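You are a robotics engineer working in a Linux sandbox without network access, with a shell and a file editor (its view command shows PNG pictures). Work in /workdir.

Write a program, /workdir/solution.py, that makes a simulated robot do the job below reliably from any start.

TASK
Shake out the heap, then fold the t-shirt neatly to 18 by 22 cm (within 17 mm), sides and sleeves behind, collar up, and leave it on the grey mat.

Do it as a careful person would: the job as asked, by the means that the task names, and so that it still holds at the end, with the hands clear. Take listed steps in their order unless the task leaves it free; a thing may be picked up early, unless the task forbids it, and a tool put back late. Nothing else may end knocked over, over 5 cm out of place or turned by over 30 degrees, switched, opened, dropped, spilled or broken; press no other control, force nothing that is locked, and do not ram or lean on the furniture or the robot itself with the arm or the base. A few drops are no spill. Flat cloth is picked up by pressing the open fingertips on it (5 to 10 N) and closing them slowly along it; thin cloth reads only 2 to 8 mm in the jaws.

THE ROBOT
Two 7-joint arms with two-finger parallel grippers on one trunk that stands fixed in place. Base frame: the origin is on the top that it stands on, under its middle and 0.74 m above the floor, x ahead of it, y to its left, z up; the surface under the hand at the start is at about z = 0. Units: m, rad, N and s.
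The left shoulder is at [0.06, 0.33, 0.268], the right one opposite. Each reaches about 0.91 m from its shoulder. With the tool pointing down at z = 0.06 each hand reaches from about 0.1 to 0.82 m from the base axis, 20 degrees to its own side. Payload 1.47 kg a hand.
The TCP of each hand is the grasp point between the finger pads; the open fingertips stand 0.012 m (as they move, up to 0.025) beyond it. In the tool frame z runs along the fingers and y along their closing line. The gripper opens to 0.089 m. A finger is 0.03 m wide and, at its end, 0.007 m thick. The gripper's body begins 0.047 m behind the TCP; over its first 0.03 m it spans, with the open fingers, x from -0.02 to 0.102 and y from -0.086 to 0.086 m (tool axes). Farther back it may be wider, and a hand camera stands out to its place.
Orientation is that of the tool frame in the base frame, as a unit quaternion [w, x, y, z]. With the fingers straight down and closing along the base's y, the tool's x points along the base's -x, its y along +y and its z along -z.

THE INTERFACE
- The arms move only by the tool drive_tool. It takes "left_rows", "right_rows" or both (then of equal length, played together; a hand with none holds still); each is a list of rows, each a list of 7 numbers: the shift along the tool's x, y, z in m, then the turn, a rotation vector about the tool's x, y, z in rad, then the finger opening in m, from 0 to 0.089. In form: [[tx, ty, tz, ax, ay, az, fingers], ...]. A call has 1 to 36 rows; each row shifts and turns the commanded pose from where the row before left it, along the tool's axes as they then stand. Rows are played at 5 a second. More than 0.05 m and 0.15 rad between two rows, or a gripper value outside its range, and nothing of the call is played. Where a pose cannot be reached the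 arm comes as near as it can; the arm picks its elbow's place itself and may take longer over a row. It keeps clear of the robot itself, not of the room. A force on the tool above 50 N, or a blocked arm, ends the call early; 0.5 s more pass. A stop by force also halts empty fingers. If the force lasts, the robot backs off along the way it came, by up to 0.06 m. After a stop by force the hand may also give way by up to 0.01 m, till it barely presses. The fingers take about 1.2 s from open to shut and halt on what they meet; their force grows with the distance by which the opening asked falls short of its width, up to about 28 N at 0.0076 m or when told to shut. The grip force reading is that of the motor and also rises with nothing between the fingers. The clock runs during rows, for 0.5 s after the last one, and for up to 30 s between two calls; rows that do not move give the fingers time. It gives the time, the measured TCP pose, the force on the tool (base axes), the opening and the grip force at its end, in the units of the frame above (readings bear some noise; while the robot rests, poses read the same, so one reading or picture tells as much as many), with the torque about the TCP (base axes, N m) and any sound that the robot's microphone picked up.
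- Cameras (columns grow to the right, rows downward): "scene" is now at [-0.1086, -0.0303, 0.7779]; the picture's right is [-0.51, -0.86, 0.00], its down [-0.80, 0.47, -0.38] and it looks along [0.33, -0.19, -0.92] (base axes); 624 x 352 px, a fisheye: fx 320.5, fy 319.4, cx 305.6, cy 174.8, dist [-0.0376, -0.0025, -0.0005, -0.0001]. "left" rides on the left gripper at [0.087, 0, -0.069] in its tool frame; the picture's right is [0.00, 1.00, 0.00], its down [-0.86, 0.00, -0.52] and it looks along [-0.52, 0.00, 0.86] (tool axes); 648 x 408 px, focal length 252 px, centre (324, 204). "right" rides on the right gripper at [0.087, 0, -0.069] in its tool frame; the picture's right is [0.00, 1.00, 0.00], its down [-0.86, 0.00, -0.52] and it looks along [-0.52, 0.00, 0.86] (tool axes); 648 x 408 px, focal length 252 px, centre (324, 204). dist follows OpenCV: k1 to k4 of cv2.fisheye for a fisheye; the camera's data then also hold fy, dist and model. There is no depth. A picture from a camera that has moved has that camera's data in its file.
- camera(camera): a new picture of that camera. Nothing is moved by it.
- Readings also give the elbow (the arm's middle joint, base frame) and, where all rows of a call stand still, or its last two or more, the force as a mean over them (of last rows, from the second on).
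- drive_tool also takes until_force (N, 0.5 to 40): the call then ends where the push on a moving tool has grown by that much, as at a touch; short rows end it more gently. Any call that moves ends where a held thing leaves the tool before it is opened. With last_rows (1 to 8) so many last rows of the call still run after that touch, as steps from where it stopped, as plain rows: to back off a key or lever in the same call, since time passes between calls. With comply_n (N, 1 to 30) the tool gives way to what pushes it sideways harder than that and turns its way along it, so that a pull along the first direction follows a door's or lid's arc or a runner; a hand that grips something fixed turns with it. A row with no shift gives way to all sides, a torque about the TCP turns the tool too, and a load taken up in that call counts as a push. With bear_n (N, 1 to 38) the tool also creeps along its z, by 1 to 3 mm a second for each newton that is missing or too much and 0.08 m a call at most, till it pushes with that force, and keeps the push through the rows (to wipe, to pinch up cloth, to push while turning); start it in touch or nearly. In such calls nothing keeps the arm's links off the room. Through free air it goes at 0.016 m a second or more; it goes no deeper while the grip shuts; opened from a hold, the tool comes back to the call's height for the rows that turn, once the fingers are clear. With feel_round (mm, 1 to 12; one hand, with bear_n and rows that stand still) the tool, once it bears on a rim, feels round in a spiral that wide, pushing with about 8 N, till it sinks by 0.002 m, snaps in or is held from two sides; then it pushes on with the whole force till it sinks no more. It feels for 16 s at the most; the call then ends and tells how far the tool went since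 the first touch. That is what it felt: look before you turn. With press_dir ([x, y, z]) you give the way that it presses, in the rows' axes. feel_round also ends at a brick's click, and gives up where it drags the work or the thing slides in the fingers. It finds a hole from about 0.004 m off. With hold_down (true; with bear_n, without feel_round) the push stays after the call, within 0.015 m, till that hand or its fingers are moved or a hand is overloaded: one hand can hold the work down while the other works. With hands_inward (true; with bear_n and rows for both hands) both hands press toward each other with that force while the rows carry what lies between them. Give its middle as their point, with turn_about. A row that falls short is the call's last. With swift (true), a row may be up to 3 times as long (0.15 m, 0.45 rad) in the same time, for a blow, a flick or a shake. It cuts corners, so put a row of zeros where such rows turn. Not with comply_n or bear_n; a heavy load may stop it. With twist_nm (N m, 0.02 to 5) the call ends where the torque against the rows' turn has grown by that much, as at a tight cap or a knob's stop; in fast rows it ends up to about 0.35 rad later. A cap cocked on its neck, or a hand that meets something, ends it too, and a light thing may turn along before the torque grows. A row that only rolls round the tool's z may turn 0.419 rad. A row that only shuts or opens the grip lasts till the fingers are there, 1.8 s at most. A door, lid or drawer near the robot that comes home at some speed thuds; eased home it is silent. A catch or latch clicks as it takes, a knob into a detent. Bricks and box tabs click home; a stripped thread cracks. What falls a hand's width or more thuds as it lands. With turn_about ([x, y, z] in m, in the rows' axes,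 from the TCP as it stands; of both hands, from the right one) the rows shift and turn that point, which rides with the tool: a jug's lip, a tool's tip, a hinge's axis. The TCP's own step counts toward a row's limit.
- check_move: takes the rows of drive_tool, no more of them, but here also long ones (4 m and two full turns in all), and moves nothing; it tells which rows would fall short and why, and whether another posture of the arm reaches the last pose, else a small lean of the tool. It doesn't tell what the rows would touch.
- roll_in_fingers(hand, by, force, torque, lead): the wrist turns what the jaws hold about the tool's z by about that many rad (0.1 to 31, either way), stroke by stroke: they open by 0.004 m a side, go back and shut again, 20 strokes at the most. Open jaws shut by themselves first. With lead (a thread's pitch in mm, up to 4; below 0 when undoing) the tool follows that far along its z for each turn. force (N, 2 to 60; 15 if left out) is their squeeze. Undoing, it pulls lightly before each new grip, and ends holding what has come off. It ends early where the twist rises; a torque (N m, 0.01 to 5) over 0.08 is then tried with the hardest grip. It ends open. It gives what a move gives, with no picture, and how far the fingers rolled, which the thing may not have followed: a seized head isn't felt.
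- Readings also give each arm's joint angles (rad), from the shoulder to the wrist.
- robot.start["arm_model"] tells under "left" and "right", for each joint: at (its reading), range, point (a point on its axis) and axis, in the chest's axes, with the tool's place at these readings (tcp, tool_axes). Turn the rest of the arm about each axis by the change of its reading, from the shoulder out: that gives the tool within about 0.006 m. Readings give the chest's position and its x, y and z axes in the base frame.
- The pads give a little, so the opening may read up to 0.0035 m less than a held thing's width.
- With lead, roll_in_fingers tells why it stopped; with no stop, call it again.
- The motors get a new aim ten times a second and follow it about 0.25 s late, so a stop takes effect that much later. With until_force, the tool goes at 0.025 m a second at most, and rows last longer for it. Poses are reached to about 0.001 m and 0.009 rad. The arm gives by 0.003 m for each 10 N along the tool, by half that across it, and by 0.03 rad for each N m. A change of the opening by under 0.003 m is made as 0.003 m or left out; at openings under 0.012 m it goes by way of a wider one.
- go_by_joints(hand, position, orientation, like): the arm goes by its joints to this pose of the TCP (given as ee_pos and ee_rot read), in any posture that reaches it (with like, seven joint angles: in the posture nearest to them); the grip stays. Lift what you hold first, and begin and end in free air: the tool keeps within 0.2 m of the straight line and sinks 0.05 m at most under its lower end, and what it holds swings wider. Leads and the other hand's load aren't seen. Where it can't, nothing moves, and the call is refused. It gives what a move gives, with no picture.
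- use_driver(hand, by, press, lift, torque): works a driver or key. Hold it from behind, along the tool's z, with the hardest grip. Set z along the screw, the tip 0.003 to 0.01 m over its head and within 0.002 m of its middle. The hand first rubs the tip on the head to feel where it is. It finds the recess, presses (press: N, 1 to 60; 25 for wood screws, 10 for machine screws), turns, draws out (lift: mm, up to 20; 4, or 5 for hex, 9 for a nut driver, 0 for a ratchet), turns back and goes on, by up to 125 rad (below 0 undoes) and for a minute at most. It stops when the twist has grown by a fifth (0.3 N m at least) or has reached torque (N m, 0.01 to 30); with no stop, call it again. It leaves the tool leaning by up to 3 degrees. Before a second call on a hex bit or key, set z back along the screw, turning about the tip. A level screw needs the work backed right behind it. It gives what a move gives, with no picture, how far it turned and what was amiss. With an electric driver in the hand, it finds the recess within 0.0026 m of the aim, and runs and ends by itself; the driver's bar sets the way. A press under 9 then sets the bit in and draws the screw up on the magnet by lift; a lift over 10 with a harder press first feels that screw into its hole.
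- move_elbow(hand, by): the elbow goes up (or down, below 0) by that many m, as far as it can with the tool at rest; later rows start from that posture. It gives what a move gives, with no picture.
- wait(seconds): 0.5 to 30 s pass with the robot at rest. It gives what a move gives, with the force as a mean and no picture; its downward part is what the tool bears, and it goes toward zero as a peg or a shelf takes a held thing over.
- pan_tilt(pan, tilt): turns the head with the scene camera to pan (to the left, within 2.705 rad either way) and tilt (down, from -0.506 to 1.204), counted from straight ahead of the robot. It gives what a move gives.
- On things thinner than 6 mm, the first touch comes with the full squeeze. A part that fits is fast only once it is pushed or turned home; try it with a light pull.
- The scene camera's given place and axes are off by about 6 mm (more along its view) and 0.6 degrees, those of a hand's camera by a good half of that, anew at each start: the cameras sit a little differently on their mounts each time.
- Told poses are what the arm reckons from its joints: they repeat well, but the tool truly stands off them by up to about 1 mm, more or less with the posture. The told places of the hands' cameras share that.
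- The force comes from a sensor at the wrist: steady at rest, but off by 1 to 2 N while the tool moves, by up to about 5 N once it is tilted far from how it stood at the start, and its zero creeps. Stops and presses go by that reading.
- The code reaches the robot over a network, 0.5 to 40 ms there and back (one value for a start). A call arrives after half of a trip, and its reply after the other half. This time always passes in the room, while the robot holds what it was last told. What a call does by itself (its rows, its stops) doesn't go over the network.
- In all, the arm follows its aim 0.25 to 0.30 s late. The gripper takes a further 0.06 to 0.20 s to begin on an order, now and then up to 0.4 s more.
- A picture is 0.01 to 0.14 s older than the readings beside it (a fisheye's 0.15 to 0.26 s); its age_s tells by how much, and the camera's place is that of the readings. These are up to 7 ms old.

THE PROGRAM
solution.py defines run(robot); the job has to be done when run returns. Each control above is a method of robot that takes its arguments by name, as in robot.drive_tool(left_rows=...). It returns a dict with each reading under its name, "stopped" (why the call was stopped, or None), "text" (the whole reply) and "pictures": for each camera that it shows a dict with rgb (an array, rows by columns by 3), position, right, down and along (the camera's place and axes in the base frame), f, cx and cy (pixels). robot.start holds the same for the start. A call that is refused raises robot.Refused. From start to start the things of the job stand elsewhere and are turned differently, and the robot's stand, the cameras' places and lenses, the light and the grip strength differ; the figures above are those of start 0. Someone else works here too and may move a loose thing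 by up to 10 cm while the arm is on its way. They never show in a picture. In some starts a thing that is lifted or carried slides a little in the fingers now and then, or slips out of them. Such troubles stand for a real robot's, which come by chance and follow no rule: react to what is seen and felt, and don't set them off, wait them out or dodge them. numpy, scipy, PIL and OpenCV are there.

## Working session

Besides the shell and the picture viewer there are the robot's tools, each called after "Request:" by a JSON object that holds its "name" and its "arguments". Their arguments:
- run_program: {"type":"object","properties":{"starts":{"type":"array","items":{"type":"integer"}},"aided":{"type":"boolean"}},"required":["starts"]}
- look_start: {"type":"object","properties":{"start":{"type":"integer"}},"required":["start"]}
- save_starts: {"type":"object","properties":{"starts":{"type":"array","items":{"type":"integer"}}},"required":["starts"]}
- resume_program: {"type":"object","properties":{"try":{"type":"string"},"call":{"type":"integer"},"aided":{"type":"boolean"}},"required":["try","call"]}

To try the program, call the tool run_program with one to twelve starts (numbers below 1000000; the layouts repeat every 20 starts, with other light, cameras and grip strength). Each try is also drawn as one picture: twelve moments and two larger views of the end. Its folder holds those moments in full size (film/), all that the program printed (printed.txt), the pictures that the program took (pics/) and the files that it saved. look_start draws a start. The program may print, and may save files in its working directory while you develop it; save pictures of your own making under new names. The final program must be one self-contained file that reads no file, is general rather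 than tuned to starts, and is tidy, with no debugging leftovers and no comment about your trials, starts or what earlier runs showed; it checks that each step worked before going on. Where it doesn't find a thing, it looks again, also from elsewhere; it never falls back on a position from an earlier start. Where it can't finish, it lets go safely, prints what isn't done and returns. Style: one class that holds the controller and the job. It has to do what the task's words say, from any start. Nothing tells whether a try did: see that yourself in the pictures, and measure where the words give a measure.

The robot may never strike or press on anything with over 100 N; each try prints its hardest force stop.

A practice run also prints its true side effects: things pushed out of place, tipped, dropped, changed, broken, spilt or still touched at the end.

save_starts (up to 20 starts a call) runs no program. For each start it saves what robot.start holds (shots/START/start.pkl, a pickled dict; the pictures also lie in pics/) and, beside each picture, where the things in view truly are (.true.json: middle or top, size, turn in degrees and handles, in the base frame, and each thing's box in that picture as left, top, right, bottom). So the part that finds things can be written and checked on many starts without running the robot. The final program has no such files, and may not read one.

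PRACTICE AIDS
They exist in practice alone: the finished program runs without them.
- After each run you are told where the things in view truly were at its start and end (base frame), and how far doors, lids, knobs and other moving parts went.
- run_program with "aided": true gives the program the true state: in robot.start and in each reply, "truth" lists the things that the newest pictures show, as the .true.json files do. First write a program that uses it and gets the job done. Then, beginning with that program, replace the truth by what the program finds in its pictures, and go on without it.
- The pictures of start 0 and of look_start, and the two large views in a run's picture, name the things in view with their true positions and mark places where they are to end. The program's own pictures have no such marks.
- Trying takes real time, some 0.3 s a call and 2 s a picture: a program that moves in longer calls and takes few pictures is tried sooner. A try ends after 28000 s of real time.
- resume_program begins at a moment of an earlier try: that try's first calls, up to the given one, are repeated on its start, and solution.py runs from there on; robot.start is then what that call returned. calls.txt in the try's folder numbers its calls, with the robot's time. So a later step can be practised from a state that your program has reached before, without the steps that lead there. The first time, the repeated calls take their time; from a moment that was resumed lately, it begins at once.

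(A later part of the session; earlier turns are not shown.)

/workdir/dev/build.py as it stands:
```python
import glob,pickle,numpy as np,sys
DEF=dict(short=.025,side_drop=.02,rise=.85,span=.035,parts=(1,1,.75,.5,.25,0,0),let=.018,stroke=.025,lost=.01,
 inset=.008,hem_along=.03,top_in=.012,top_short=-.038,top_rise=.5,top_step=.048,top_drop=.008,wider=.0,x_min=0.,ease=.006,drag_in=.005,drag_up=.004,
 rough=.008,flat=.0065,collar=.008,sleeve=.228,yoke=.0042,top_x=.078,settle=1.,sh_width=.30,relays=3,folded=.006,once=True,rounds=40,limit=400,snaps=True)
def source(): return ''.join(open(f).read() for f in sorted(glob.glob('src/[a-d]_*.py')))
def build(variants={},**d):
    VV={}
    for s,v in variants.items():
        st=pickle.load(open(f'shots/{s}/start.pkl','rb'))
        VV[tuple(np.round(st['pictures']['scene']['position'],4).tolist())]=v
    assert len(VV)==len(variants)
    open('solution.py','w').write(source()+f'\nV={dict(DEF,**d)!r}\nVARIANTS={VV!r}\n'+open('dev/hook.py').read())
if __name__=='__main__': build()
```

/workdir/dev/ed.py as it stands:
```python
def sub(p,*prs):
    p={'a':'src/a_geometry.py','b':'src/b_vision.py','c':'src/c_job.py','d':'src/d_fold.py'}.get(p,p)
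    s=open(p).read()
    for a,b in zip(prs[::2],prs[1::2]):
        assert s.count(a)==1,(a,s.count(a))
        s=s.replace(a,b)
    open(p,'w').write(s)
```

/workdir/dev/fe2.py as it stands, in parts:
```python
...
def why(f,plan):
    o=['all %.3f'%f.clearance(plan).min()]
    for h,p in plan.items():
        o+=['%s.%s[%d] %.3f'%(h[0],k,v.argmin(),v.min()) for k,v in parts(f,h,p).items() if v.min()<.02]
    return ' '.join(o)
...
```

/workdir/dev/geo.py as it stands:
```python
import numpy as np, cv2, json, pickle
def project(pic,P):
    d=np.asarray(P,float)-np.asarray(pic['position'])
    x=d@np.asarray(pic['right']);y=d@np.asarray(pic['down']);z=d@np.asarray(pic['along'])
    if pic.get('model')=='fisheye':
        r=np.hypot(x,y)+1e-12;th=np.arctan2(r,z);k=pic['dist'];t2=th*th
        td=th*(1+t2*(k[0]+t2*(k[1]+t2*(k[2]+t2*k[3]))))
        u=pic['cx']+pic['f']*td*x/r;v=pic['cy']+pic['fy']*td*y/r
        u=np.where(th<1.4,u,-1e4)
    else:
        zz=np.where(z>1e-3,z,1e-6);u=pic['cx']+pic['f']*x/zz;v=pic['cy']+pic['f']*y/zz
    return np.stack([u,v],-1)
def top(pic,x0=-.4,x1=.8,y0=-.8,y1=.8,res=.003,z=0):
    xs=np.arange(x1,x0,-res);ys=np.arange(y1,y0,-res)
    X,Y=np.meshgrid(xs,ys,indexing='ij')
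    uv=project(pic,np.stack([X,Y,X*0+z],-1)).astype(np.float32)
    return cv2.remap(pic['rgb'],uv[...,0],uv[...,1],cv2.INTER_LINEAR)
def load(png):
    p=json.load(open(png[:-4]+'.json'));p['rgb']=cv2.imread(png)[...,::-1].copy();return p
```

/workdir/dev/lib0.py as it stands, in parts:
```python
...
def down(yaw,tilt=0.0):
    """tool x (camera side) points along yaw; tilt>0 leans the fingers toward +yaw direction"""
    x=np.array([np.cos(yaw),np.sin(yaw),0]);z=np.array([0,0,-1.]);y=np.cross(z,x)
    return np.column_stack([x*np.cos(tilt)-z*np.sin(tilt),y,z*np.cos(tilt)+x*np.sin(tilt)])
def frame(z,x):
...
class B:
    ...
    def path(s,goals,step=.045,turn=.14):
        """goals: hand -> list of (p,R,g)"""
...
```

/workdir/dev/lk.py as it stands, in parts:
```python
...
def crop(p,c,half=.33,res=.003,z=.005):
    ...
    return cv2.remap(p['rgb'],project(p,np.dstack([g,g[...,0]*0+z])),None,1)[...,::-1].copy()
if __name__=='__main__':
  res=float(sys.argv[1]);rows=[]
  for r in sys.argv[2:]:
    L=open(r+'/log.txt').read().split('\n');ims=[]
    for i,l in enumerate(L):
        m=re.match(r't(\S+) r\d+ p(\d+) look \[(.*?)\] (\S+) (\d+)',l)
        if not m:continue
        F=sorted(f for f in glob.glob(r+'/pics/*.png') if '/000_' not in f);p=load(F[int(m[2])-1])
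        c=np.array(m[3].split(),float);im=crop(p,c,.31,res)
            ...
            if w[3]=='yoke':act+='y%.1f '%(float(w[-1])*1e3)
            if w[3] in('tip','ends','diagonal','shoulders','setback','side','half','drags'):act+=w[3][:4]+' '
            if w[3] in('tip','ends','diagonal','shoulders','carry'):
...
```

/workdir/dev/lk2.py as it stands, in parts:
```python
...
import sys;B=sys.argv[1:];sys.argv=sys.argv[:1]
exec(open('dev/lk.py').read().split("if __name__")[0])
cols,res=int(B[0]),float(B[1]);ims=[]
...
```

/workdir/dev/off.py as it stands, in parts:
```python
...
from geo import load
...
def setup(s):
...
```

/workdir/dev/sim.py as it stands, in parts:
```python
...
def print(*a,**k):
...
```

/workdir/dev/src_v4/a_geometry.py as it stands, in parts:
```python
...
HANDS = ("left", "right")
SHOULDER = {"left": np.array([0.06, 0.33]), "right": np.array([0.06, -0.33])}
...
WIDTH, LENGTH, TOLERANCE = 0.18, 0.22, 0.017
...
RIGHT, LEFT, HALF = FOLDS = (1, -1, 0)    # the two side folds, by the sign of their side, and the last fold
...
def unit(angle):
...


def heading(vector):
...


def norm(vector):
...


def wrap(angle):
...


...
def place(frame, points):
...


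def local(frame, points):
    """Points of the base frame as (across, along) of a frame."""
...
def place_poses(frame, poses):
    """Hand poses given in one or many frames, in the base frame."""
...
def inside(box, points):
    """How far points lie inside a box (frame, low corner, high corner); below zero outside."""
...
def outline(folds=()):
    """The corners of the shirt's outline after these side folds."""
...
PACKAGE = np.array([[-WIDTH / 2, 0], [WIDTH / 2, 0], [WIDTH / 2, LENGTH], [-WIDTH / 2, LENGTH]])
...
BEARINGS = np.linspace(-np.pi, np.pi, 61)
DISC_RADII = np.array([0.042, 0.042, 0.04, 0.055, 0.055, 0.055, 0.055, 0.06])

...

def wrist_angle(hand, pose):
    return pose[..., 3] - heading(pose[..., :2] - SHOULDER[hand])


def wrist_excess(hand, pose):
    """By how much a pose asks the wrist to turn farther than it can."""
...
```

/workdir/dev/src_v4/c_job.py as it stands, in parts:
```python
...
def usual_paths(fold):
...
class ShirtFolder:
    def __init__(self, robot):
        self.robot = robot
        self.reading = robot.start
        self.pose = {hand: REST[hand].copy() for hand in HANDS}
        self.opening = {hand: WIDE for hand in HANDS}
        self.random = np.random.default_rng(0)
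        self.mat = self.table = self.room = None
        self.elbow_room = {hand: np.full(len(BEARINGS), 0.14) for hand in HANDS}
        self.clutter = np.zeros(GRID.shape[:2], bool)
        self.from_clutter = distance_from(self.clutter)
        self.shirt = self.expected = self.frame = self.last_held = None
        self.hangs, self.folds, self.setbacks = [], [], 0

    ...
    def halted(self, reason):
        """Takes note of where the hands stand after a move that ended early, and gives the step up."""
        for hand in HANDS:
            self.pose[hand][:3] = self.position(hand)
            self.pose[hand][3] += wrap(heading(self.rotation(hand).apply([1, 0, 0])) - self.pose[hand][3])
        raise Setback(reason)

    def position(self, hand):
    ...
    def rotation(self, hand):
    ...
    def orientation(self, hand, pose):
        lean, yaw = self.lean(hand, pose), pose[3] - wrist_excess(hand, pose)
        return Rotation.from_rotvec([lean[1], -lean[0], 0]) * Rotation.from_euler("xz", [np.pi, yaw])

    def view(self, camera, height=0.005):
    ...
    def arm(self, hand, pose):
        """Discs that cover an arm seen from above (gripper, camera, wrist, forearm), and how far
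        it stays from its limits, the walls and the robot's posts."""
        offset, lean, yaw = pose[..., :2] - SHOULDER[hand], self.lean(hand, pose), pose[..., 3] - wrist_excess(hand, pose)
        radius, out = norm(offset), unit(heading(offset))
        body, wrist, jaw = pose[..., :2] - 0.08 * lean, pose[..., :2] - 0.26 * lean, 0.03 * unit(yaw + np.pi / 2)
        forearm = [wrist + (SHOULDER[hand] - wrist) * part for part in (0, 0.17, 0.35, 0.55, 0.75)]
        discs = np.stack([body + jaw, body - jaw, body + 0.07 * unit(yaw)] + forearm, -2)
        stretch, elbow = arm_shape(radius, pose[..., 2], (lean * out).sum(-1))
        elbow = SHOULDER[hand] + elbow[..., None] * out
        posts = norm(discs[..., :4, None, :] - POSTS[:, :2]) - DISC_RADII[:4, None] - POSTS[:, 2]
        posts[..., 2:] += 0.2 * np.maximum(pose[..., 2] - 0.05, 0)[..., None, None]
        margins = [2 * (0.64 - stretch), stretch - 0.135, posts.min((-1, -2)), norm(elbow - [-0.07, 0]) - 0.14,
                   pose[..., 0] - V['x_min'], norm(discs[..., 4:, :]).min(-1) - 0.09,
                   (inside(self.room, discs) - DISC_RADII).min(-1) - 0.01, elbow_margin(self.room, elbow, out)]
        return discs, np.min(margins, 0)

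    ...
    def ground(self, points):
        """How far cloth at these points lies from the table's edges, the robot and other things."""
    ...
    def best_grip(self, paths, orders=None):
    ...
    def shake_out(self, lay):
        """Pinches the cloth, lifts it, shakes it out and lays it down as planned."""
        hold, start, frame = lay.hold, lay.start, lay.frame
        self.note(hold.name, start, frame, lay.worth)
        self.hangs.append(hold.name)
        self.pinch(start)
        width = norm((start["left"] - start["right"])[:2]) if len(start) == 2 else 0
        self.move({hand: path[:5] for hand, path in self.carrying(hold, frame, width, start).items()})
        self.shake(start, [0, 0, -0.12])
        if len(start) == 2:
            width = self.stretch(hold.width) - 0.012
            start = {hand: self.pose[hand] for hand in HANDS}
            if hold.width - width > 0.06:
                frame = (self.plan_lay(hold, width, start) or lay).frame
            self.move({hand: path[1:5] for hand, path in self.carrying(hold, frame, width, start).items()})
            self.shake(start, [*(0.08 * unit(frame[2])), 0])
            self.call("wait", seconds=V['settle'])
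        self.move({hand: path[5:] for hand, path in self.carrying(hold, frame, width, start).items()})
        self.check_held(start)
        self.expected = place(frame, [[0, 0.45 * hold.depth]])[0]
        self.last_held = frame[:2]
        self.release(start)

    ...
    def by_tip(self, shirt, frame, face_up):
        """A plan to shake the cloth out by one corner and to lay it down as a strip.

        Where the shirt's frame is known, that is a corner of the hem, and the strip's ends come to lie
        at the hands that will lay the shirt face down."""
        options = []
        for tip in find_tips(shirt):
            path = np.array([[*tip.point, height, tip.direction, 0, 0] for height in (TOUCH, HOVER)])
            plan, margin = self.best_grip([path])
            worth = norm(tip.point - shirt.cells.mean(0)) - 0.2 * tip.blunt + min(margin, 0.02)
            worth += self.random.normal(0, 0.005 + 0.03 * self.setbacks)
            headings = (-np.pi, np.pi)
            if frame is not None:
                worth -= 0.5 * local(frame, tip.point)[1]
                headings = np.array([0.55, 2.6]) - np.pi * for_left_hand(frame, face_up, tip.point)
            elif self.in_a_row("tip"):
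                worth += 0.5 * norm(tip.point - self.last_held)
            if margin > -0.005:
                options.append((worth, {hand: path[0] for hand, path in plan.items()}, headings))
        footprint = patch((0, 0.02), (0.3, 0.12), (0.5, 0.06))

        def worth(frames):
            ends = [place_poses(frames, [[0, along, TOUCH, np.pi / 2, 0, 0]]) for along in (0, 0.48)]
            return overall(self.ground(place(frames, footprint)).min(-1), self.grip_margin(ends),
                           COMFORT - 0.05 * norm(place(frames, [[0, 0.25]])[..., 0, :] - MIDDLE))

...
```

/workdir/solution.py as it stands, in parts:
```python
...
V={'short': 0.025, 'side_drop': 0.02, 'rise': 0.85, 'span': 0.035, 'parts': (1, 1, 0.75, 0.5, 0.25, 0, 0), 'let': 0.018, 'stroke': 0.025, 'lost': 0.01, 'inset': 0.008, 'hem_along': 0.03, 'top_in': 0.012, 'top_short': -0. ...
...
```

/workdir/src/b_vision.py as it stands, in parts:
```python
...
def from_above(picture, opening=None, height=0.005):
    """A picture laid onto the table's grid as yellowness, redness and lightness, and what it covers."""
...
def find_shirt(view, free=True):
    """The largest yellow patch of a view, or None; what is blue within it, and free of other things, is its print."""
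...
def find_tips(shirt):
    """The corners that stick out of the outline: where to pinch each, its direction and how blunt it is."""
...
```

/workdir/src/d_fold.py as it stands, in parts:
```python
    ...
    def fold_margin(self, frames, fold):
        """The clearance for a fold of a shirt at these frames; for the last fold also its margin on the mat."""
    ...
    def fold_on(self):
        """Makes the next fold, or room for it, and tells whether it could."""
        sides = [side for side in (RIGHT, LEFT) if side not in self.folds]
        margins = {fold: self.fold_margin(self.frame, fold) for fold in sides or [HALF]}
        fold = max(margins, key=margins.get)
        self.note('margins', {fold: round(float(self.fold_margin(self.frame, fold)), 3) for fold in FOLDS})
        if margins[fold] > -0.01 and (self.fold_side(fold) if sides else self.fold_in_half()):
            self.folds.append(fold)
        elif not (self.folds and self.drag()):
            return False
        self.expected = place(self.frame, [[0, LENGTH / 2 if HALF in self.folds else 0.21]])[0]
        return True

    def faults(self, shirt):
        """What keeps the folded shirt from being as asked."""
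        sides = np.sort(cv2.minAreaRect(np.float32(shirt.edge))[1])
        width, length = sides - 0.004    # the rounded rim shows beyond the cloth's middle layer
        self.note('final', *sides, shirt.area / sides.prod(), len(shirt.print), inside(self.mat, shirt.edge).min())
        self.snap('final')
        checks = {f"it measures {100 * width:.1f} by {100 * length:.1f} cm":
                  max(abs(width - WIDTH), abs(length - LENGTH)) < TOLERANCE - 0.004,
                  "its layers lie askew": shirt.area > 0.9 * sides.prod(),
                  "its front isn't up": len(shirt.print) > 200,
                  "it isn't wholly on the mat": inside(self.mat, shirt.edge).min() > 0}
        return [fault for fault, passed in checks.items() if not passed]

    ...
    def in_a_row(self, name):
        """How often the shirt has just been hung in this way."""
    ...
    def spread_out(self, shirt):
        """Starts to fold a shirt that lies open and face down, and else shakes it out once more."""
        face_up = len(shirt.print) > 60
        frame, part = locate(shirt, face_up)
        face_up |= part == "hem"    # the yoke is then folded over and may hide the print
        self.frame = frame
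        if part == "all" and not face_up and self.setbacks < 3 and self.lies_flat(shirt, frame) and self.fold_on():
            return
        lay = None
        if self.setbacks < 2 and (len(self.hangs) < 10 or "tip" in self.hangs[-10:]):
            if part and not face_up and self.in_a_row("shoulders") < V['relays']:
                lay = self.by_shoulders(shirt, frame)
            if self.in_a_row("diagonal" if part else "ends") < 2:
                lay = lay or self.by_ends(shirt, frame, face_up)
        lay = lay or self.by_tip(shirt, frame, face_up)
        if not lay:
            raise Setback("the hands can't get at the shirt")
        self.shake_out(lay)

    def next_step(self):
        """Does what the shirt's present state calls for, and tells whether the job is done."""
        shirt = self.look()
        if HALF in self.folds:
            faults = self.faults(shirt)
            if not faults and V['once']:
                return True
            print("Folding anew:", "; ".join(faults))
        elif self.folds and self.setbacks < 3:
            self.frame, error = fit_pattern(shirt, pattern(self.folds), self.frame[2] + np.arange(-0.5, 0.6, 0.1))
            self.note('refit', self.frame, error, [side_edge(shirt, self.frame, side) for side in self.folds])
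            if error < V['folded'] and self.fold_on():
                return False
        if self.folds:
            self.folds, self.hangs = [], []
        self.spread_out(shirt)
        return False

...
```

View /workdir/pics/s.png

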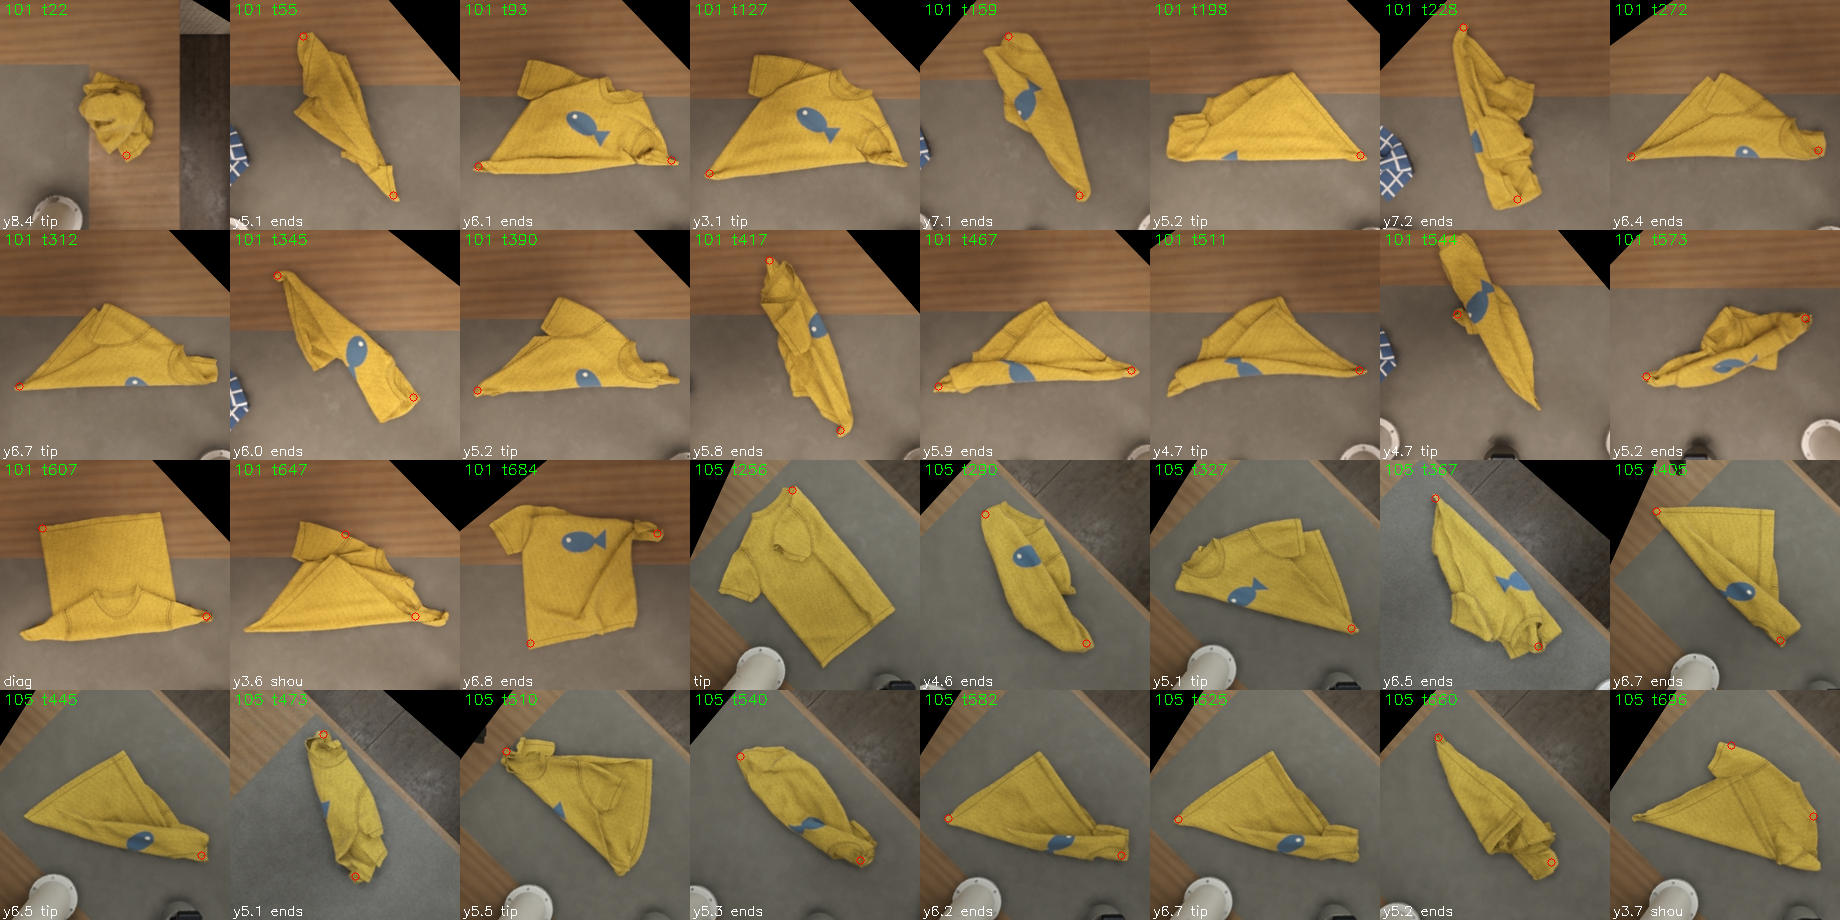

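```bash
cd /workdir && cat > dev/y3.py <<'E'
# all states after "ends"/"diagonal" that weren't followed by shoulders
import sys;B=sys.argv[1:];sys.argv=sys.argv[:1]
exec(open('dev/lk.py').read().split("if __name__")[0])
ims=[];res=float(B[1])
for r in sum([sorted(glob.glob('runs/'+b.replace('_','_start'))) for b in B[2:]],[]):
    L=open(r+'/log.txt').read().split('\n');F=sorted(f for f in glob.glob(r+'/pics/*.png') if '/000_' not in f);last=''
    for i,l in enumerate(L):
        w=l.split()
        if len(w)>3 and w[3]=='look':cur=l
        if len(w)>3 and w[3] in('tip','ends','diagonal','shoulders','setback','side','half','drags'):
            if last in('ends','diagonal') and w[3] in('tip','ends','diagonal'):
                m=re.match(r't(\S+) r\d+ p(\d+) look \[(.*?)\] (\S+) (\d+)',cur);p=load(F[int(m[2])-1]);s=find_shirt(from_above(p,.089));c=s.middle;im=crop(p,c,.3,res)[20:-15].copy()
                for t in find_tips(s):
                    q=np.int32((c+.3-t.point)/res)[::-1]-[0,20];cv2.circle(im,tuple(q.tolist()),3,(0,0,255),1);cv2.putText(im,'%d'%(100*t.blunt),tuple((q+[3,-3]).tolist()),0,.35,(255,255,255),1)
                cv2.putText(im,'%s t%d %s a%d'%(r.split('start')[1],float(m[1]),w[3][:2],1e3*s.area),(3,14),0,.45,(0,255,0),1);ims.append(im)
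            last=w[3]
cols=int(B[0])
while len(ims)%cols:ims.append(ims[0]*0)
cv2.imwrite('pics/s.png',np.vstack([np.hstack(ims[j:j+cols]) for j in range(0,len(ims),cols)]));print(len(ims))
E
python3 dev/y3.py 8 .0025 '029_*'
```

```text
48
```

View /workdir/pics/s.png

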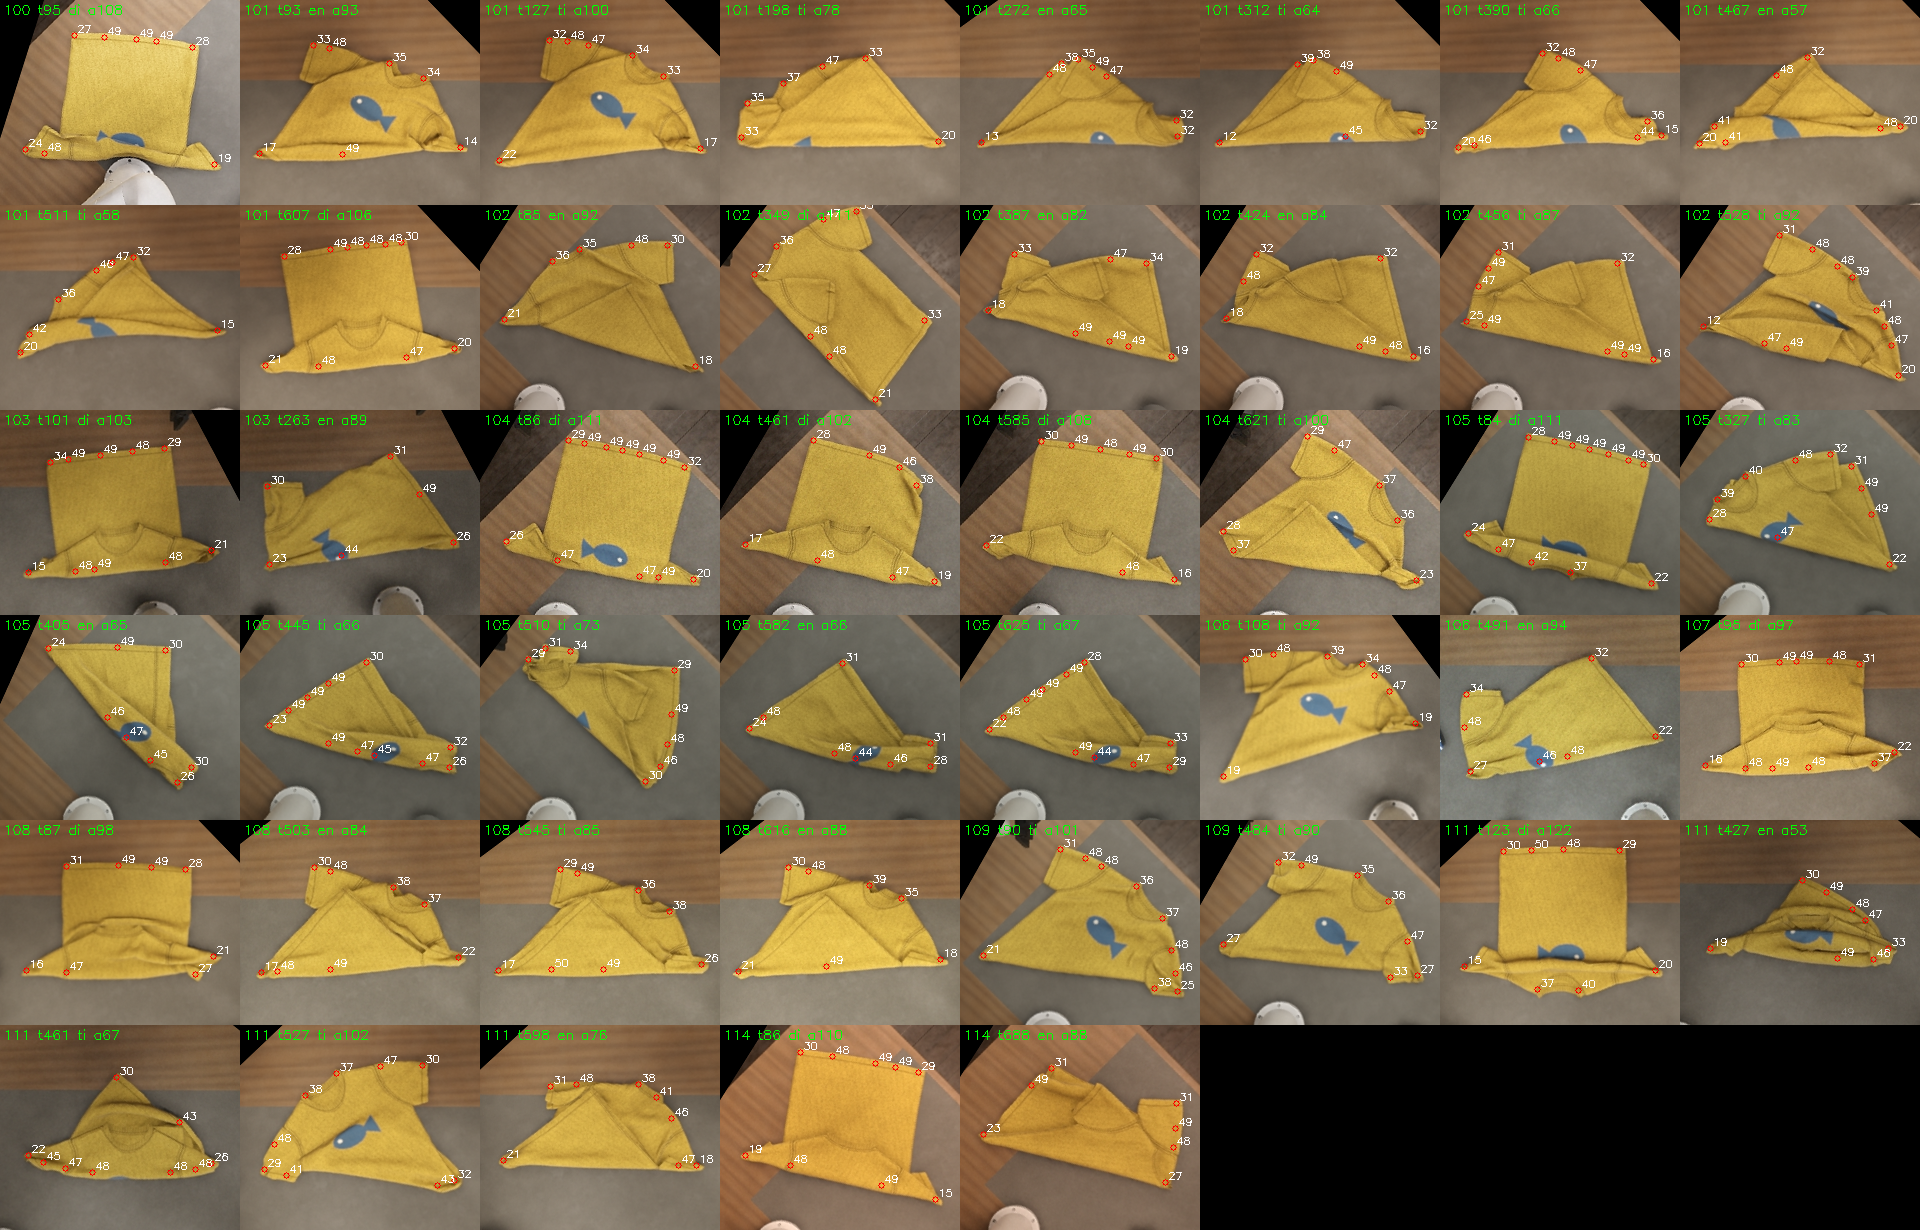

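```bash
cd /workdir && python3 - <<'E'
import sys; sys.path.insert(0,'dev')
from ed import sub
sub('a', "DISC_RADII = np.array([0.042, 0.042, 0.04, 0.055, 0.055, 0.055, 0.055, 0.06])", "DISC_RADII = np.array([0.042, 0.042, 0.04, 0.055, 0.055, 0.055, 0.055, 0.06, 0.053])")
sub('c', '''(gripper, camera, wrist, forearm), and how far
        it stays''', '''(gripper, camera, wrist, forearm, shoulder housing), and how far
        it stays''',
"""        discs = np.stack([body + jaw, body - jaw, body + 0.07 * unit(yaw)] + forearm, -2)
""", """        housing = SHOULDER[hand] + 0.075 * unit(heading(offset) - 1.7 * np.sign(SHOULDER[hand][1]))
        discs = np.stack([body + jaw, body - jaw, body + 0.07 * unit(yaw), *forearm, housing], -2)
""",
"""            self.pose[hand][:3] = self.position(hand)
            self.pose[hand][3] += wrap(heading(self.rotation(hand).apply([1, 0, 0])) - self.pose[hand][3])
""", """            fingers = self.rotation(hand).apply([0, 0, 1])
            lean = np.arccos(np.clip(-fingers[2], -1, 1)) * unit(heading(fingers))
            yaw = heading((leaning(lean).inv() * self.rotation(hand)).apply([1, 0, 0]))
            self.pose[hand] = np.r_[self.position(hand), self.pose[hand][3] + wrap(yaw - self.pose[hand][3]), lean]
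""",
"""        lean, yaw = self.lean(hand, pose), pose[3] - wrist_excess(hand, pose)
        return Rotation.from_rotvec([lean[1], -lean[0], 0]) * Rotation.from_euler("xz", [np.pi, yaw])
""", """        return leaning(self.lean(hand, pose)) * Rotation.from_euler("xz", [np.pi, pose[3] - wrist_excess(hand, pose)])
""",
"self.frame = self.last_held = None", "self.frame = self.laid = None",
"        self.last_held = frame[:2]\n", "        self.laid = frame\n",
"""            elif self.in_a_row("tip"):
                worth += 0.5 * norm(tip.point - self.last_held)
""", """            elif self.laid is not None:
                worth += 0.8 * local(self.laid, tip.point)[1]
""",
"""        Where the shirt's frame is known, that is a corner of the hem, and the strip's ends come to lie
        at the hands that will lay the shirt face down.\"\"\"""", """        Where the shirt's frame is known, that is a corner of the hem, and the strip's ends come to lie
        at the hands that will lay the shirt face down; else it is the corner that hung lowest.\"\"\"""",
"""        self.hangs.append(hold.name)
""", """        self.hangs.append(hold.name)
        self.laid = None
""")
sub('a', """def wrist_angle(hand, pose):""", """def leaning(lean):
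    return Rotation.from_rotvec([lean[1], -lean[0], 0])


def wrist_angle(hand, pose):""")
sub('d', "if margins[fold] > -0.01 and", "if margins[fold] > 0.012 * self.setbacks - 0.01 and",
"""            if self.in_a_row("diagonal" if part else "ends") < 2:
""", """            if self.in_a_row("diagonal" if part else "ends") < (2 if shirt.area > 0.075 else 1):
""",
"self.folds, self.hangs = [], []", "self.folds, self.hangs, self.laid = [], [], None",
"shirt.area > 0.9 * sides.prod()", "shirt.area > 0.89 * sides.prod()")
sub('dev/build.py', "top_short=-.038", "top_short=-.056", "rounds=40", "rounds=70")
E
cat dev/sim.py; time python3 dev/sim.py 4,3,14,0,9,1,5,2 0,1
```

```text
exec(open('dev/mock.py').read().split("def poly_view")[0])
def draw(P,m=None,val=1):
    m=np.zeros(GRID.shape[:2],np.uint8) if m is None else m
    return cv2.fillPoly(m,[np.int32((P-GRID_CORNER)/CELL+.5)[:,::-1]],val)
FISH=np.array([[-.05,.25],[.05,.25],[.05,.3],[-.05,.3]])
print0=print
def print(*a,**k):
    if not str(a[0]).startswith(('Start','Fold')):print0(*a,**k)
def trial(layout,seed,verbose=False):
    f=setup(layout);R=f.robot=Robot();f.reading=R.start;f.snap=lambda *a:None;rng=np.random.default_rng(seed);f.random=np.random.default_rng(seed)
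    S=SimpleNamespace(kind='strip',frame=None,up=False,hidden=False,folds=[]);log=[];worst=[1]
    def note(*a):
        if verbose and a[0] not in('held','hover','stretch','look'):print('  t%.1f'%f.reading['time'],*[str(x).replace('\n','') for x in a])
        if a[0]=='travel':worst[0]=min(worst[0],a[1])
        if a[0]=='setback':log.append('SETBACK')
    f.note=note;f.note_clutter=lambda *a:None
    heap=place(f.mat.frame,[[.5 if MATS[layout][2]<0 else -.5,.12]])[0]
    if MATS[layout][2]>0: heap=place(f.mat.frame,[[.12,.5]])[0] if 0 else np.array(MATS[layout][:2])+.5*unit(np.pi/4)+.0*unit(3*np.pi/4)
    S.poly=heap+np.array([[.12,0],[.03,.07],[-.08,.08],[-.1,-.05],[.02,-.08]]);f.expected=heap
    def view(*a):
        if S.kind=='strip':m=draw(S.poly)
        elif S.kind=='pack':m=draw(place(S.frame,PACKAGE))
        else:
            P=outline(S.folds)
            if S.kind=='tri':P=P[2:]*[S.k,1]
            if S.kind=='tri':P=np.vstack([P[2:],[[.19,.26]]*np.array([S.k,1])])
            m=draw(place(S.frame,P))
        red=np.zeros(m.shape,np.float32)
        if S.kind=='pack':red-=2*draw(place(S.frame,FISH-[0,.11]))
        elif S.kind!='strip' and S.up and not S.hidden:red-=2*draw(place(S.frame,FISH))
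        return SimpleNamespace(yellow=np.float32(m),red=red,light=red*0,seen=red<1)
    f.view=view
    so,ca=f.shake_out,f.carry
    def jit(fr,s=1):return fr+rng.normal(0,1,3)*[.008,.008,.03]*np.array(s)
    def shake_out(lay):
        so(lay);n=lay.hold.name;L=lay.frame
        if n=='tip':
            if S.kind=='strip':S.tipside=rng.choice([1,-1]);S.tipsl=rng.choice([1,-1])
            else:
                e=local(S.frame,next(iter(lay.start.values()))[:2]);S.tipside=np.sign(e[0])*(-1 if S.up else 1);S.tipsl=1 if e[1]>.2 else -1
            S.kind='strip';S.poly=place(jit(L,2),[[0,0],[.08,.3],[0,.47],[-.08,.35]])
        elif n in('ends','diagonal'):
            if S.kind=='strip':
                tl=1 if norm(lay.start['left'][:2]-S.poly[0])<norm(lay.start['right'][:2]-S.poly[0]) else -1
                S.up=bool(tl*S.tipside>0);k=-tl*S.tipsl
            else:
                e=local(S.frame,np.array([lay.start[h][:2] for h in HANDS]));left=np.sign(e[0,1]-e[1,1]);s=np.sign(e[e[:,1].argmax(),0])
                k=lay.hold.side*left;S.up^=(k!=s)
            S.hidden=rng.random()<.2;S.kind='tri';S.k=k;S.frame=jit(framed(L,(-.135*k,-.125),-.68*k))
        else:S.kind='flat';S.hidden=False;S.frame=jit(framed(L,(0,lay.hold.depth),np.pi))
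        S.folds=[];log.append('%s%d%s'%(n[:2],np.degrees(wrap(L[2]+np.pi*(n=='shoulders'))),'U' if S.up and n!='tip' else ''))
    f.shake_out=shake_out
    fs,fh,dr=f.fold_side,f.fold_in_half,f.drag
    def fold_side(s):
        ok=fs(s);log.append('side%d'%s+'!'*(not ok))
        if ok:S.folds.append(s);S.frame=jit(S.frame,.5)
        return ok
    def half():
        ok=fh();log.append('half'+'!'*(not ok))
        if ok:S.kind='pack'
        return ok
    def drag():
        a=f.frame;ok=dr();d=local(a,framed(f.frame,(0,.21),0)[:2])-[0,.21];log.append('drag(%d,%d,%d)'%(*(100*d),np.degrees(f.frame[2]-a[2]))+'!'*(not ok))
        if ok:S.frame=jit(f.frame,.7)
        return ok
    f.fold_side,f.fold_in_half,f.drag=fold_side,half,drag
    f.get_ready=lambda:None;t=time.time();V['rounds']=14;f.run()
    print(layout,seed,'%ds/%ds'%(R.t,time.time()-t),'travel %.3f'%worst[0],' '.join(log),flush=True)
if __name__=='__main__':
    for l in sys.argv[1].split(','):
        for s in sys.argv[2].split(','):trial(int(l),int(s),len(sys.argv)>3)
Not done: the shirt isn't folded as asked.
4 0 303s/41s travel 0.018 ti-139 en-10 sh52 side1 drag(9,1,-13) side-1 drag(0,0,0)! en-10 sh52 side1 drag(8,0,-14) side-1 drag(0,0,0)! en-10 sh52 side1
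4 1 160s/15s travel 0.011 ti45 en-10 sh50 side1 drag(10,0,-13) side-1 drag(3,0,-4) half
3 0 169s/13s travel -0.009 ti-119 en5 sh-20 side-1 drag(-11,-3,13) side1 half
3 1 222s/19s travel -0.008 ti-120 en3U ti78 en5 sh-6 side-1 drag(-7,-3,-2) side1 half
14 0 151s/17s travel -0.009 ti-145 en-14 sh38 side1 side-1 drag(7,4,-11) half
14 1 204s/19s travel 0.019 ti-147 en-14U ti50 en-14 sh44 side1 drag(10,0,-19) side-1 half
0 0 147s/17s travel 0.008 ti-140 en-8 sh53 side1 drag(11,1,-16) side-1 half
0 1 212s/21s travel 0.010 ti-143 en-8U ti55 en-8 sh52 side1 drag(9,0,-17) side-1 drag(3,1,-4) half
9 0 147s/17s travel 0.007 ti-141 en-7 sh52 side1 drag(11,1,-16) side-1 half
9 1 144s/17s travel 0.001 ti50 en-8 sh50 side1 drag(10,0,-15) side-1 half
1 0 183s/9s travel 0.038 ti30 en2U ti-155 en11 sh-12 side-1 side1 half
1 1 137s/7s travel 0.018 ti29 en1 sh0 side1 side-1 half
5 0 156s/17s travel 0.030 ti-143 en-15 sh38 side1 drag(7,2,-14) side-1 half
5 1 205s/19s travel 0.007 ti-145 en-14U ti48 en-16 sh46 side1 drag(10,0,-18) side-1 half
2 0 148s/17s travel -0.009 ti-142 en-14 sh38 side1 side-1 drag(8,4,-16) half
2 1 202s/20s travel 0.014 ti-148 en-14U ti49 en-14 sh44 side1 drag(10,0,-18) side-1 half
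real	4m53.138s
user	4m50.867s
sys	0m2.452s
```

```bash
cd /workdir && timeout 300 python3 dev/sim.py 4 0 v | grep -E "margins|drags|carry|refit|plan" | cut -c1-330 | head -24
```

```text
  t4.0 plan tip [ 0.534  0.217 -2.438] 0.03753247405669334 0.04 0.03753247405669334
  t27.9 plan ends [ 0.205  0.202 -0.183] 0.02582283563016635 0.01892907849338673 0.03214411208215033
  t54.4 plan shoulders [0.539 0.128 2.955] -0.07375052617619271 0.006225095940971287 -0.06361805495848409
  t54.4 plan shoulders [0.394 0.297 4.063] -0.013615082220482942 0.00878031587859228 -0.004249176984060625
  t54.4 plan shoulders [ 0.516 -0.063  2.116] -0.15888421664600247 0.004776117190755866 -0.14719763775700856
  t54.4 plan shoulders [0.503 0.05  2.532] -0.18658296441695943 -0.01866934696615349 -0.05063542549634591
  t83.7 margins {1: 0.013, -1: -0.05, 0: -0.044}
  t83.7 carry {'left': array([[0.541, 0.09 , 0.028, 0.902, 0.   , 0.   ],       [0.334, 0.253, 0.048, 0.902, 0.   , 0.   ]]), 'right': array([[ 0.298, -0.085,  0.028,  0.902,  0.   ,  0.   ],       [ 0.22 , -0.024,  0.048,  0.902,  0.   ,  0.   ]])} 0.010248260049034476
  t98.2 refit [ 0.161 -0.023  0.898] 0.001049928367137909 [np.float64(0.092)]
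  t98.2 margins {1: 0.005, -1: -0.056, 0: -0.042}
  t98.2 drags [(np.float64(-0.338), array([ 0.139, -0.034,  0.867])), (np.float64(-0.323), array([ 0.168, -0.   ,  0.873])), (np.float64(-0.005), array([ 0.213, -0.033,  0.655]))]
  t98.2 carry {'right': array([[ 0.26 , -0.037,  0.028,  2.469,  0.   ,  0.   ],       [ 0.305, -0.07 ,  0.032,  2.226,  0.   ,  0.   ]]), 'left': array([[ 0.452,  0.206,  0.028, -0.673,  0.   ,  0.   ],       [ 0.55 ,  0.119,  0.032, -0.915,  0.   ,  0.   ]])} 0.03944120363798731
  t111.3 refit [ 0.208 -0.034  0.644] 0.0008416255586780608 [np.float64(0.091)]
  t111.3 margins {1: -0.114, -1: 0.033, 0: -0.011}
  t111.3 carry {'left': array([[0.322, 0.343, 0.028, 0.644, 0.   , 0.   ],       [0.48 , 0.131, 0.048, 0.644, 0.   , 0.   ]]), 'right': array([[0.14 , 0.105, 0.028, 0.644, 0.   , 0.   ],       [0.201, 0.024, 0.048, 0.644, 0.   , 0.   ]])} 0.0313334656320625
  t126.3 refit [ 0.207 -0.033  0.661] 0.0009397353860549629 [np.float64(0.092), np.float64(-0.092)]
  t126.3 margins {1: -0.107, -1: 0.03, 0: -0.013}
  t126.3 drags [(np.float64(-0.099), array([ 0.196, -0.059,  0.695])), (np.float64(-0.296), array([ 0.22 , -0.017,  0.638])), (np.float64(-0.03), array([ 0.213, -0.043,  0.579])), (np.float64(-0.035), array([0.149, 0.023, 0.505]))]
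  t126.3 plan ends [ 0.207  0.203 -0.185] 0.025746753008270527 0.019507282554784226 0.03189456824183526
  t153.9 plan shoulders [0.395 0.302 4.081] -0.013586236996541138 0.008809652592372694 -0.0042291327742529465
  t153.9 plan shoulders [0.544 0.087 2.816] -0.07370905122013946 0.005821519305052272 -0.06345550701165514
  t153.9 plan shoulders [0.396 0.301 4.064] -0.012417578568599376 0.012837869987451872 -0.004268939564834939
  t153.9 plan shoulders [0.543 0.129 2.968] -0.079437991310417 0.004952525657413105 -0.06868637729470645
  t183.6 margins {1: 0.012, -1: -0.042, 0: -0.054}
```

```bash
cd /workdir && cat > dev/h4.py <<'E'
import sys;A=sys.argv[1:];sys.argv=sys.argv[:1];exec(open('dev/fe2.py').read().split('if __name__')[0])
f=setup(int(A[0]))
for h in(.9,.75,.65,.55,.45,.3,.1):
    X,Y=np.meshgrid(np.arange(.1,.32,.01),np.arange(-.14,.12,.015),indexing='ij');F=np.stack([X,Y,0*X+h],-1).reshape(-1,3)
    m=f.fold_margin(F,HALF);g=f.ground(place(F,outline([1,-1]))).min(-1)+.02;b=np.argmax(np.minimum(m,g));print('heading',h,F[b],'%.3f'%m[b],'ground %.3f'%g[b],'n>0',(np.minimum(m,g)>0.003).sum(),'mat %.3f'%inside(f.mat,place(F[b],PACKAGE)).min())
    plan,mm=f.best_grip([place_poses(F[b],p) for p in usual_paths(HALF)]);print('    ',why(f,plan))
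fr=np.array([.207,-.033,.661]);plan,mm=f.best_grip([place_poses(fr,p) for p in usual_paths(HALF)]);print(mm,why(f,plan),inside(f.mat,place(fr,PACKAGE)))
E
python3 dev/h4.py 4
```

```text
heading 0.9 [ 0.19 -0.14  0.9 ] -0.010 ground 0.042 n>0 0 mat 0.002
     all 0.000 r.near[4] 0.000 l.posts[4] 0.001 l.fore[4] 0.017 l.twist[0] -0.005
heading 0.75 [ 0.24 -0.08  0.75] -0.016 ground 0.034 n>0 0 mat 0.000
     all 0.008 r.far[0] 0.008 l.twist[4] -0.011
heading 0.65 [ 0.23 -0.05  0.65] -0.009 ground 0.022 n>0 0 mat 0.003
     all -0.002 r.far[0] -0.002 l.posts[4] 0.018 l.twist[4] -0.004
heading 0.55 [ 0.21  -0.035  0.55 ] -0.011 ground 0.008 n>0 0 mat 0.001
     all 0.002 l.posts[4] 0.002 l.twist[4] 0.000
heading 0.45 [0.16 0.01 0.45] -0.010 ground 0.038 n>0 0 mat 0.002
     all -0.004 l.posts[4] -0.004 l.twist[4] -0.000
heading 0.3 [0.14  0.025 0.3  ] -0.006 ground 0.012 n>0 0 mat 0.007
     all 0.005 r.posts[4] 0.005 l.posts[4] 0.005 l.twist[4] 0.007
heading 0.1 [0.14 0.07 0.1 ] -0.033 ground -0.014 n>0 0 mat -0.016
     all -0.030 r.posts[4] -0.030 l.near[4] -0.007
-0.012918090275068576 all -0.005 r.far[0] 0.006 l.posts[4] -0.005 l.twist[4] -0.008 [0.226 0.065 0.03  0.007]
```

```bash
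cd /workdir && python3 - <<'E'
import sys; sys.path.insert(0,'dev')
from ed import sub
sub('a', "PACKAGE = np.array([[-WIDTH / 2, 0], [WIDTH / 2, 0], [WIDTH / 2, LENGTH], [-WIDTH / 2, LENGTH]])",
"PACKAGE = np.array([[side * WIDTH / 2, CREASE - back] for side, back in ((-1, LENGTH), (1, LENGTH), (1, 0), (-1, 0))])",
"RIGHT, LEFT, HALF = FOLDS", "CREASE = 0.192    # from the hem to the last fold; the collar's half is the longer one and covers the other\nRIGHT, LEFT, HALF = FOLDS")
sub('c', "2 * (hem + LENGTH) - along + V['top_short'])", "2 * (hem + CREASE) - along)")
sub('d', "[[0, LENGTH / 2 if HALF in self.folds else 0.21]]", "[[0, CREASE - LENGTH / 2 if HALF in self.folds else 0.21]]")
E
python3 dev/h4.py 4;  python3 dev/h4.py 3 | grep heading; grep -E "refit|margins" runs/029_start104/log.txt | head; (python3 dev/sim.py 4 0,1,2,3 > /tmp/m1 & python3 dev/sim.py 3,14 2,3 > /tmp/m2; wait; cat /tmp/m1 /tmp/m2)
```

```text
heading 0.9 [ 0.18 -0.14  0.9 ] -0.012 ground 0.049 n>0 0 mat 0.006
     all -0.007 r.near[4] -0.007 l.posts[4] -0.005 l.fore[4] 0.011 l.twist[0] -0.004
heading 0.75 [ 0.24 -0.08  0.75] -0.016 ground 0.034 n>0 0 mat 0.001
     all 0.008 r.far[0] 0.008 l.twist[4] -0.011
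heading 0.65 [ 0.23 -0.05  0.65] -0.009 ground 0.022 n>0 0 mat 0.011
     all -0.002 r.far[0] -0.002 l.posts[4] 0.018 l.twist[4] -0.004
heading 0.55 [ 0.21 -0.02  0.55] -0.003 ground 0.019 n>0 0 mat 0.018
     all 0.006 r.far[0] 0.012 l.posts[4] 0.006 l.twist[4] 0.001
heading 0.45 [0.18 0.01 0.45] -0.000 ground 0.024 n>0 0 mat 0.015
     all 0.005 l.posts[4] 0.005 l.twist[4] 0.004
heading 0.3 [0.15 0.04 0.3 ] -0.002 ground 0.016 n>0 0 mat 0.014
     all 0.004 r.posts[4] 0.004 l.twist[4] 0.010
heading 0.1 [0.15  0.085 0.1  ] -0.029 ground -0.011 n>0 0 mat -0.012
     all -0.020 r.posts[4] -0.020 l.near[4] -0.018 l.posts[4] 0.019
-0.012918090275068576 all -0.005 r.far[0] 0.006 l.posts[4] -0.005 l.twist[4] -0.008 [0.248 0.069 0.042 0.035]
heading 0.9 [ 0.19 -0.14  0.9 ] -0.010 ground 0.000 n>0 0 mat 0.035
heading 0.75 [ 0.19 -0.14  0.75] -0.017 ground 0.020 n>0 0 mat 0.023
heading 0.65 [ 0.21  -0.095  0.65 ] -0.014 ground -0.001 n>0 0 mat -0.002
heading 0.55 [ 0.2  -0.08  0.55] -0.008 ground 0.012 n>0 0 mat 0.004
heading 0.45 [ 0.19  -0.095  0.45 ] -0.006 ground 0.041 n>0 0 mat 0.013
heading 0.3 [ 0.19  -0.035  0.3  ] -0.005 ground 0.039 n>0 0 mat 0.015
heading 0.1 [ 0.19  -0.035  0.1  ] 0.009 ground 0.062 n>0 3 mat 0.025
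t271.9 r2305 p22 margins {1: 0.016, -1: -0.039, 0: -0.064}
t290.6 r2455 p29 refit [0.175 0.014 0.832] 0.0032 [np.float64(0.092)]
t290.6 r2455 p29 margins {1: 0.013, -1: -0.042, 0: -0.061}
t312.6 r2684 p36 refit [ 0.199 -0.026  0.647] 0.0030 [np.float64(0.091)]
t312.6 r2684 p36 margins {1: -0.086, -1: 0.025, 0: -0.01}
t332.2 r2832 p43 refit [ 0.186 -0.018  0.609] 0.0030 [np.float64(0.093), np.float64(-0.093)]
t332.2 r2832 p43 margins {1: -0.081, -1: 0.018, 0: -0.009}
4 0 262s/31s travel 0.012 ti-139 en-10 sh52 side1 drag(9,1,-13) side-1 drag(0,0,0)! en-10 sh52 side1 drag(8,0,-15) side-1 drag(3,0,-4) half
4 1 188s/19s travel 0.009 ti45 en-10 sh50 side1 drag(10,0,-13) side-1 drag(2,1,-5) drag(-1,0,-3) half! drag(-2,-1,-3) half
4 2 149s/14s travel 0.014 ti-138 en-10 sh52 side1 drag(11,0,-17) side-1 half
4 3 148s/13s travel -0.016 ti-139 en-10 sh50 side1 drag(13,-1,-15) side-1 half
3 2 172s/17s travel 0.011 ti-117 en16 sh-6 side-1 drag(-4,-3,-6) side1 half
3 3 161s/17s travel 0.002 ti-117 en4 sh-5 side-1 drag(-2,-1,-4) side1 half
14 2 151s/17s travel 0.025 ti-145 en-14 sh45 side1 drag(11,0,-20) side-1 half
14 3 146s/16s travel 0.018 ti-150 en-13 sh44 side1 drag(11,0,-20) side-1 half
```

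```bash
cd /workdir && python3 - <<'E'
import sys; sys.path.insert(0,'dev')
from ed import sub
sub('d', "if worth < -0.03 or not", "if worth < -0.036 or not")
from build import build
build({}, limit=560)
E
(python3 dev/sim.py 4 0,1 > /tmp/m1 & python3 dev/sim.py 0,9 2 > /tmp/m2; wait; cat /tmp/m1 /tmp/m2); python3 - <<'E'
import sys;sys.argv=sys.argv[:1]
exec(open('/workdir/dev/off.py').read().replace("'dev'","'/workdir/dev'").replace("src/","/workdir/src/"))
f=ShirtFolder(Fake)
for p in ([.4,.3,.3,2.5,.2,-.3],[.4,.3,.3,-1,0,0]):
    p=np.array(p);R=f.orientation('left',p);f.reading={h+k:v for h in HANDS for k,v in(('_ee_pos',p[:3]),('_ee_rot',np.roll(R.as_quat(),1)))}
    try:f.halted('x')
    except Setback:print(p,f.pose['left'])
E
```

```text
4 0 161s/15s travel 0.014 ti-139 en-10 sh52 side1 drag(9,1,-13) side-1 drag(2,0,-3) half
4 1 188s/17s travel 0.009 ti45 en-10 sh50 side1 drag(10,0,-13) side-1 drag(2,1,-5) drag(-1,0,-3) half! drag(-2,-1,-3) half
0 2 146s/16s travel 0.020 ti-138 en-8 sh50 side1 drag(11,0,-22) side-1 half
9 2 200s/19s travel 0.003 ti52 en-7U ti55 en-8 sh52 side1 drag(11,0,-19) side-1 half
[ 0.4  0.3  0.3  2.5  0.2 -0.3] [ 0.4  0.3  0.3  2.5  0.2 -0.3]
[ 0.4  0.3  0.3 -1.   0.   0. ] [ 0.4    0.3    0.3    5.283 -0.    -0.   ]
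```

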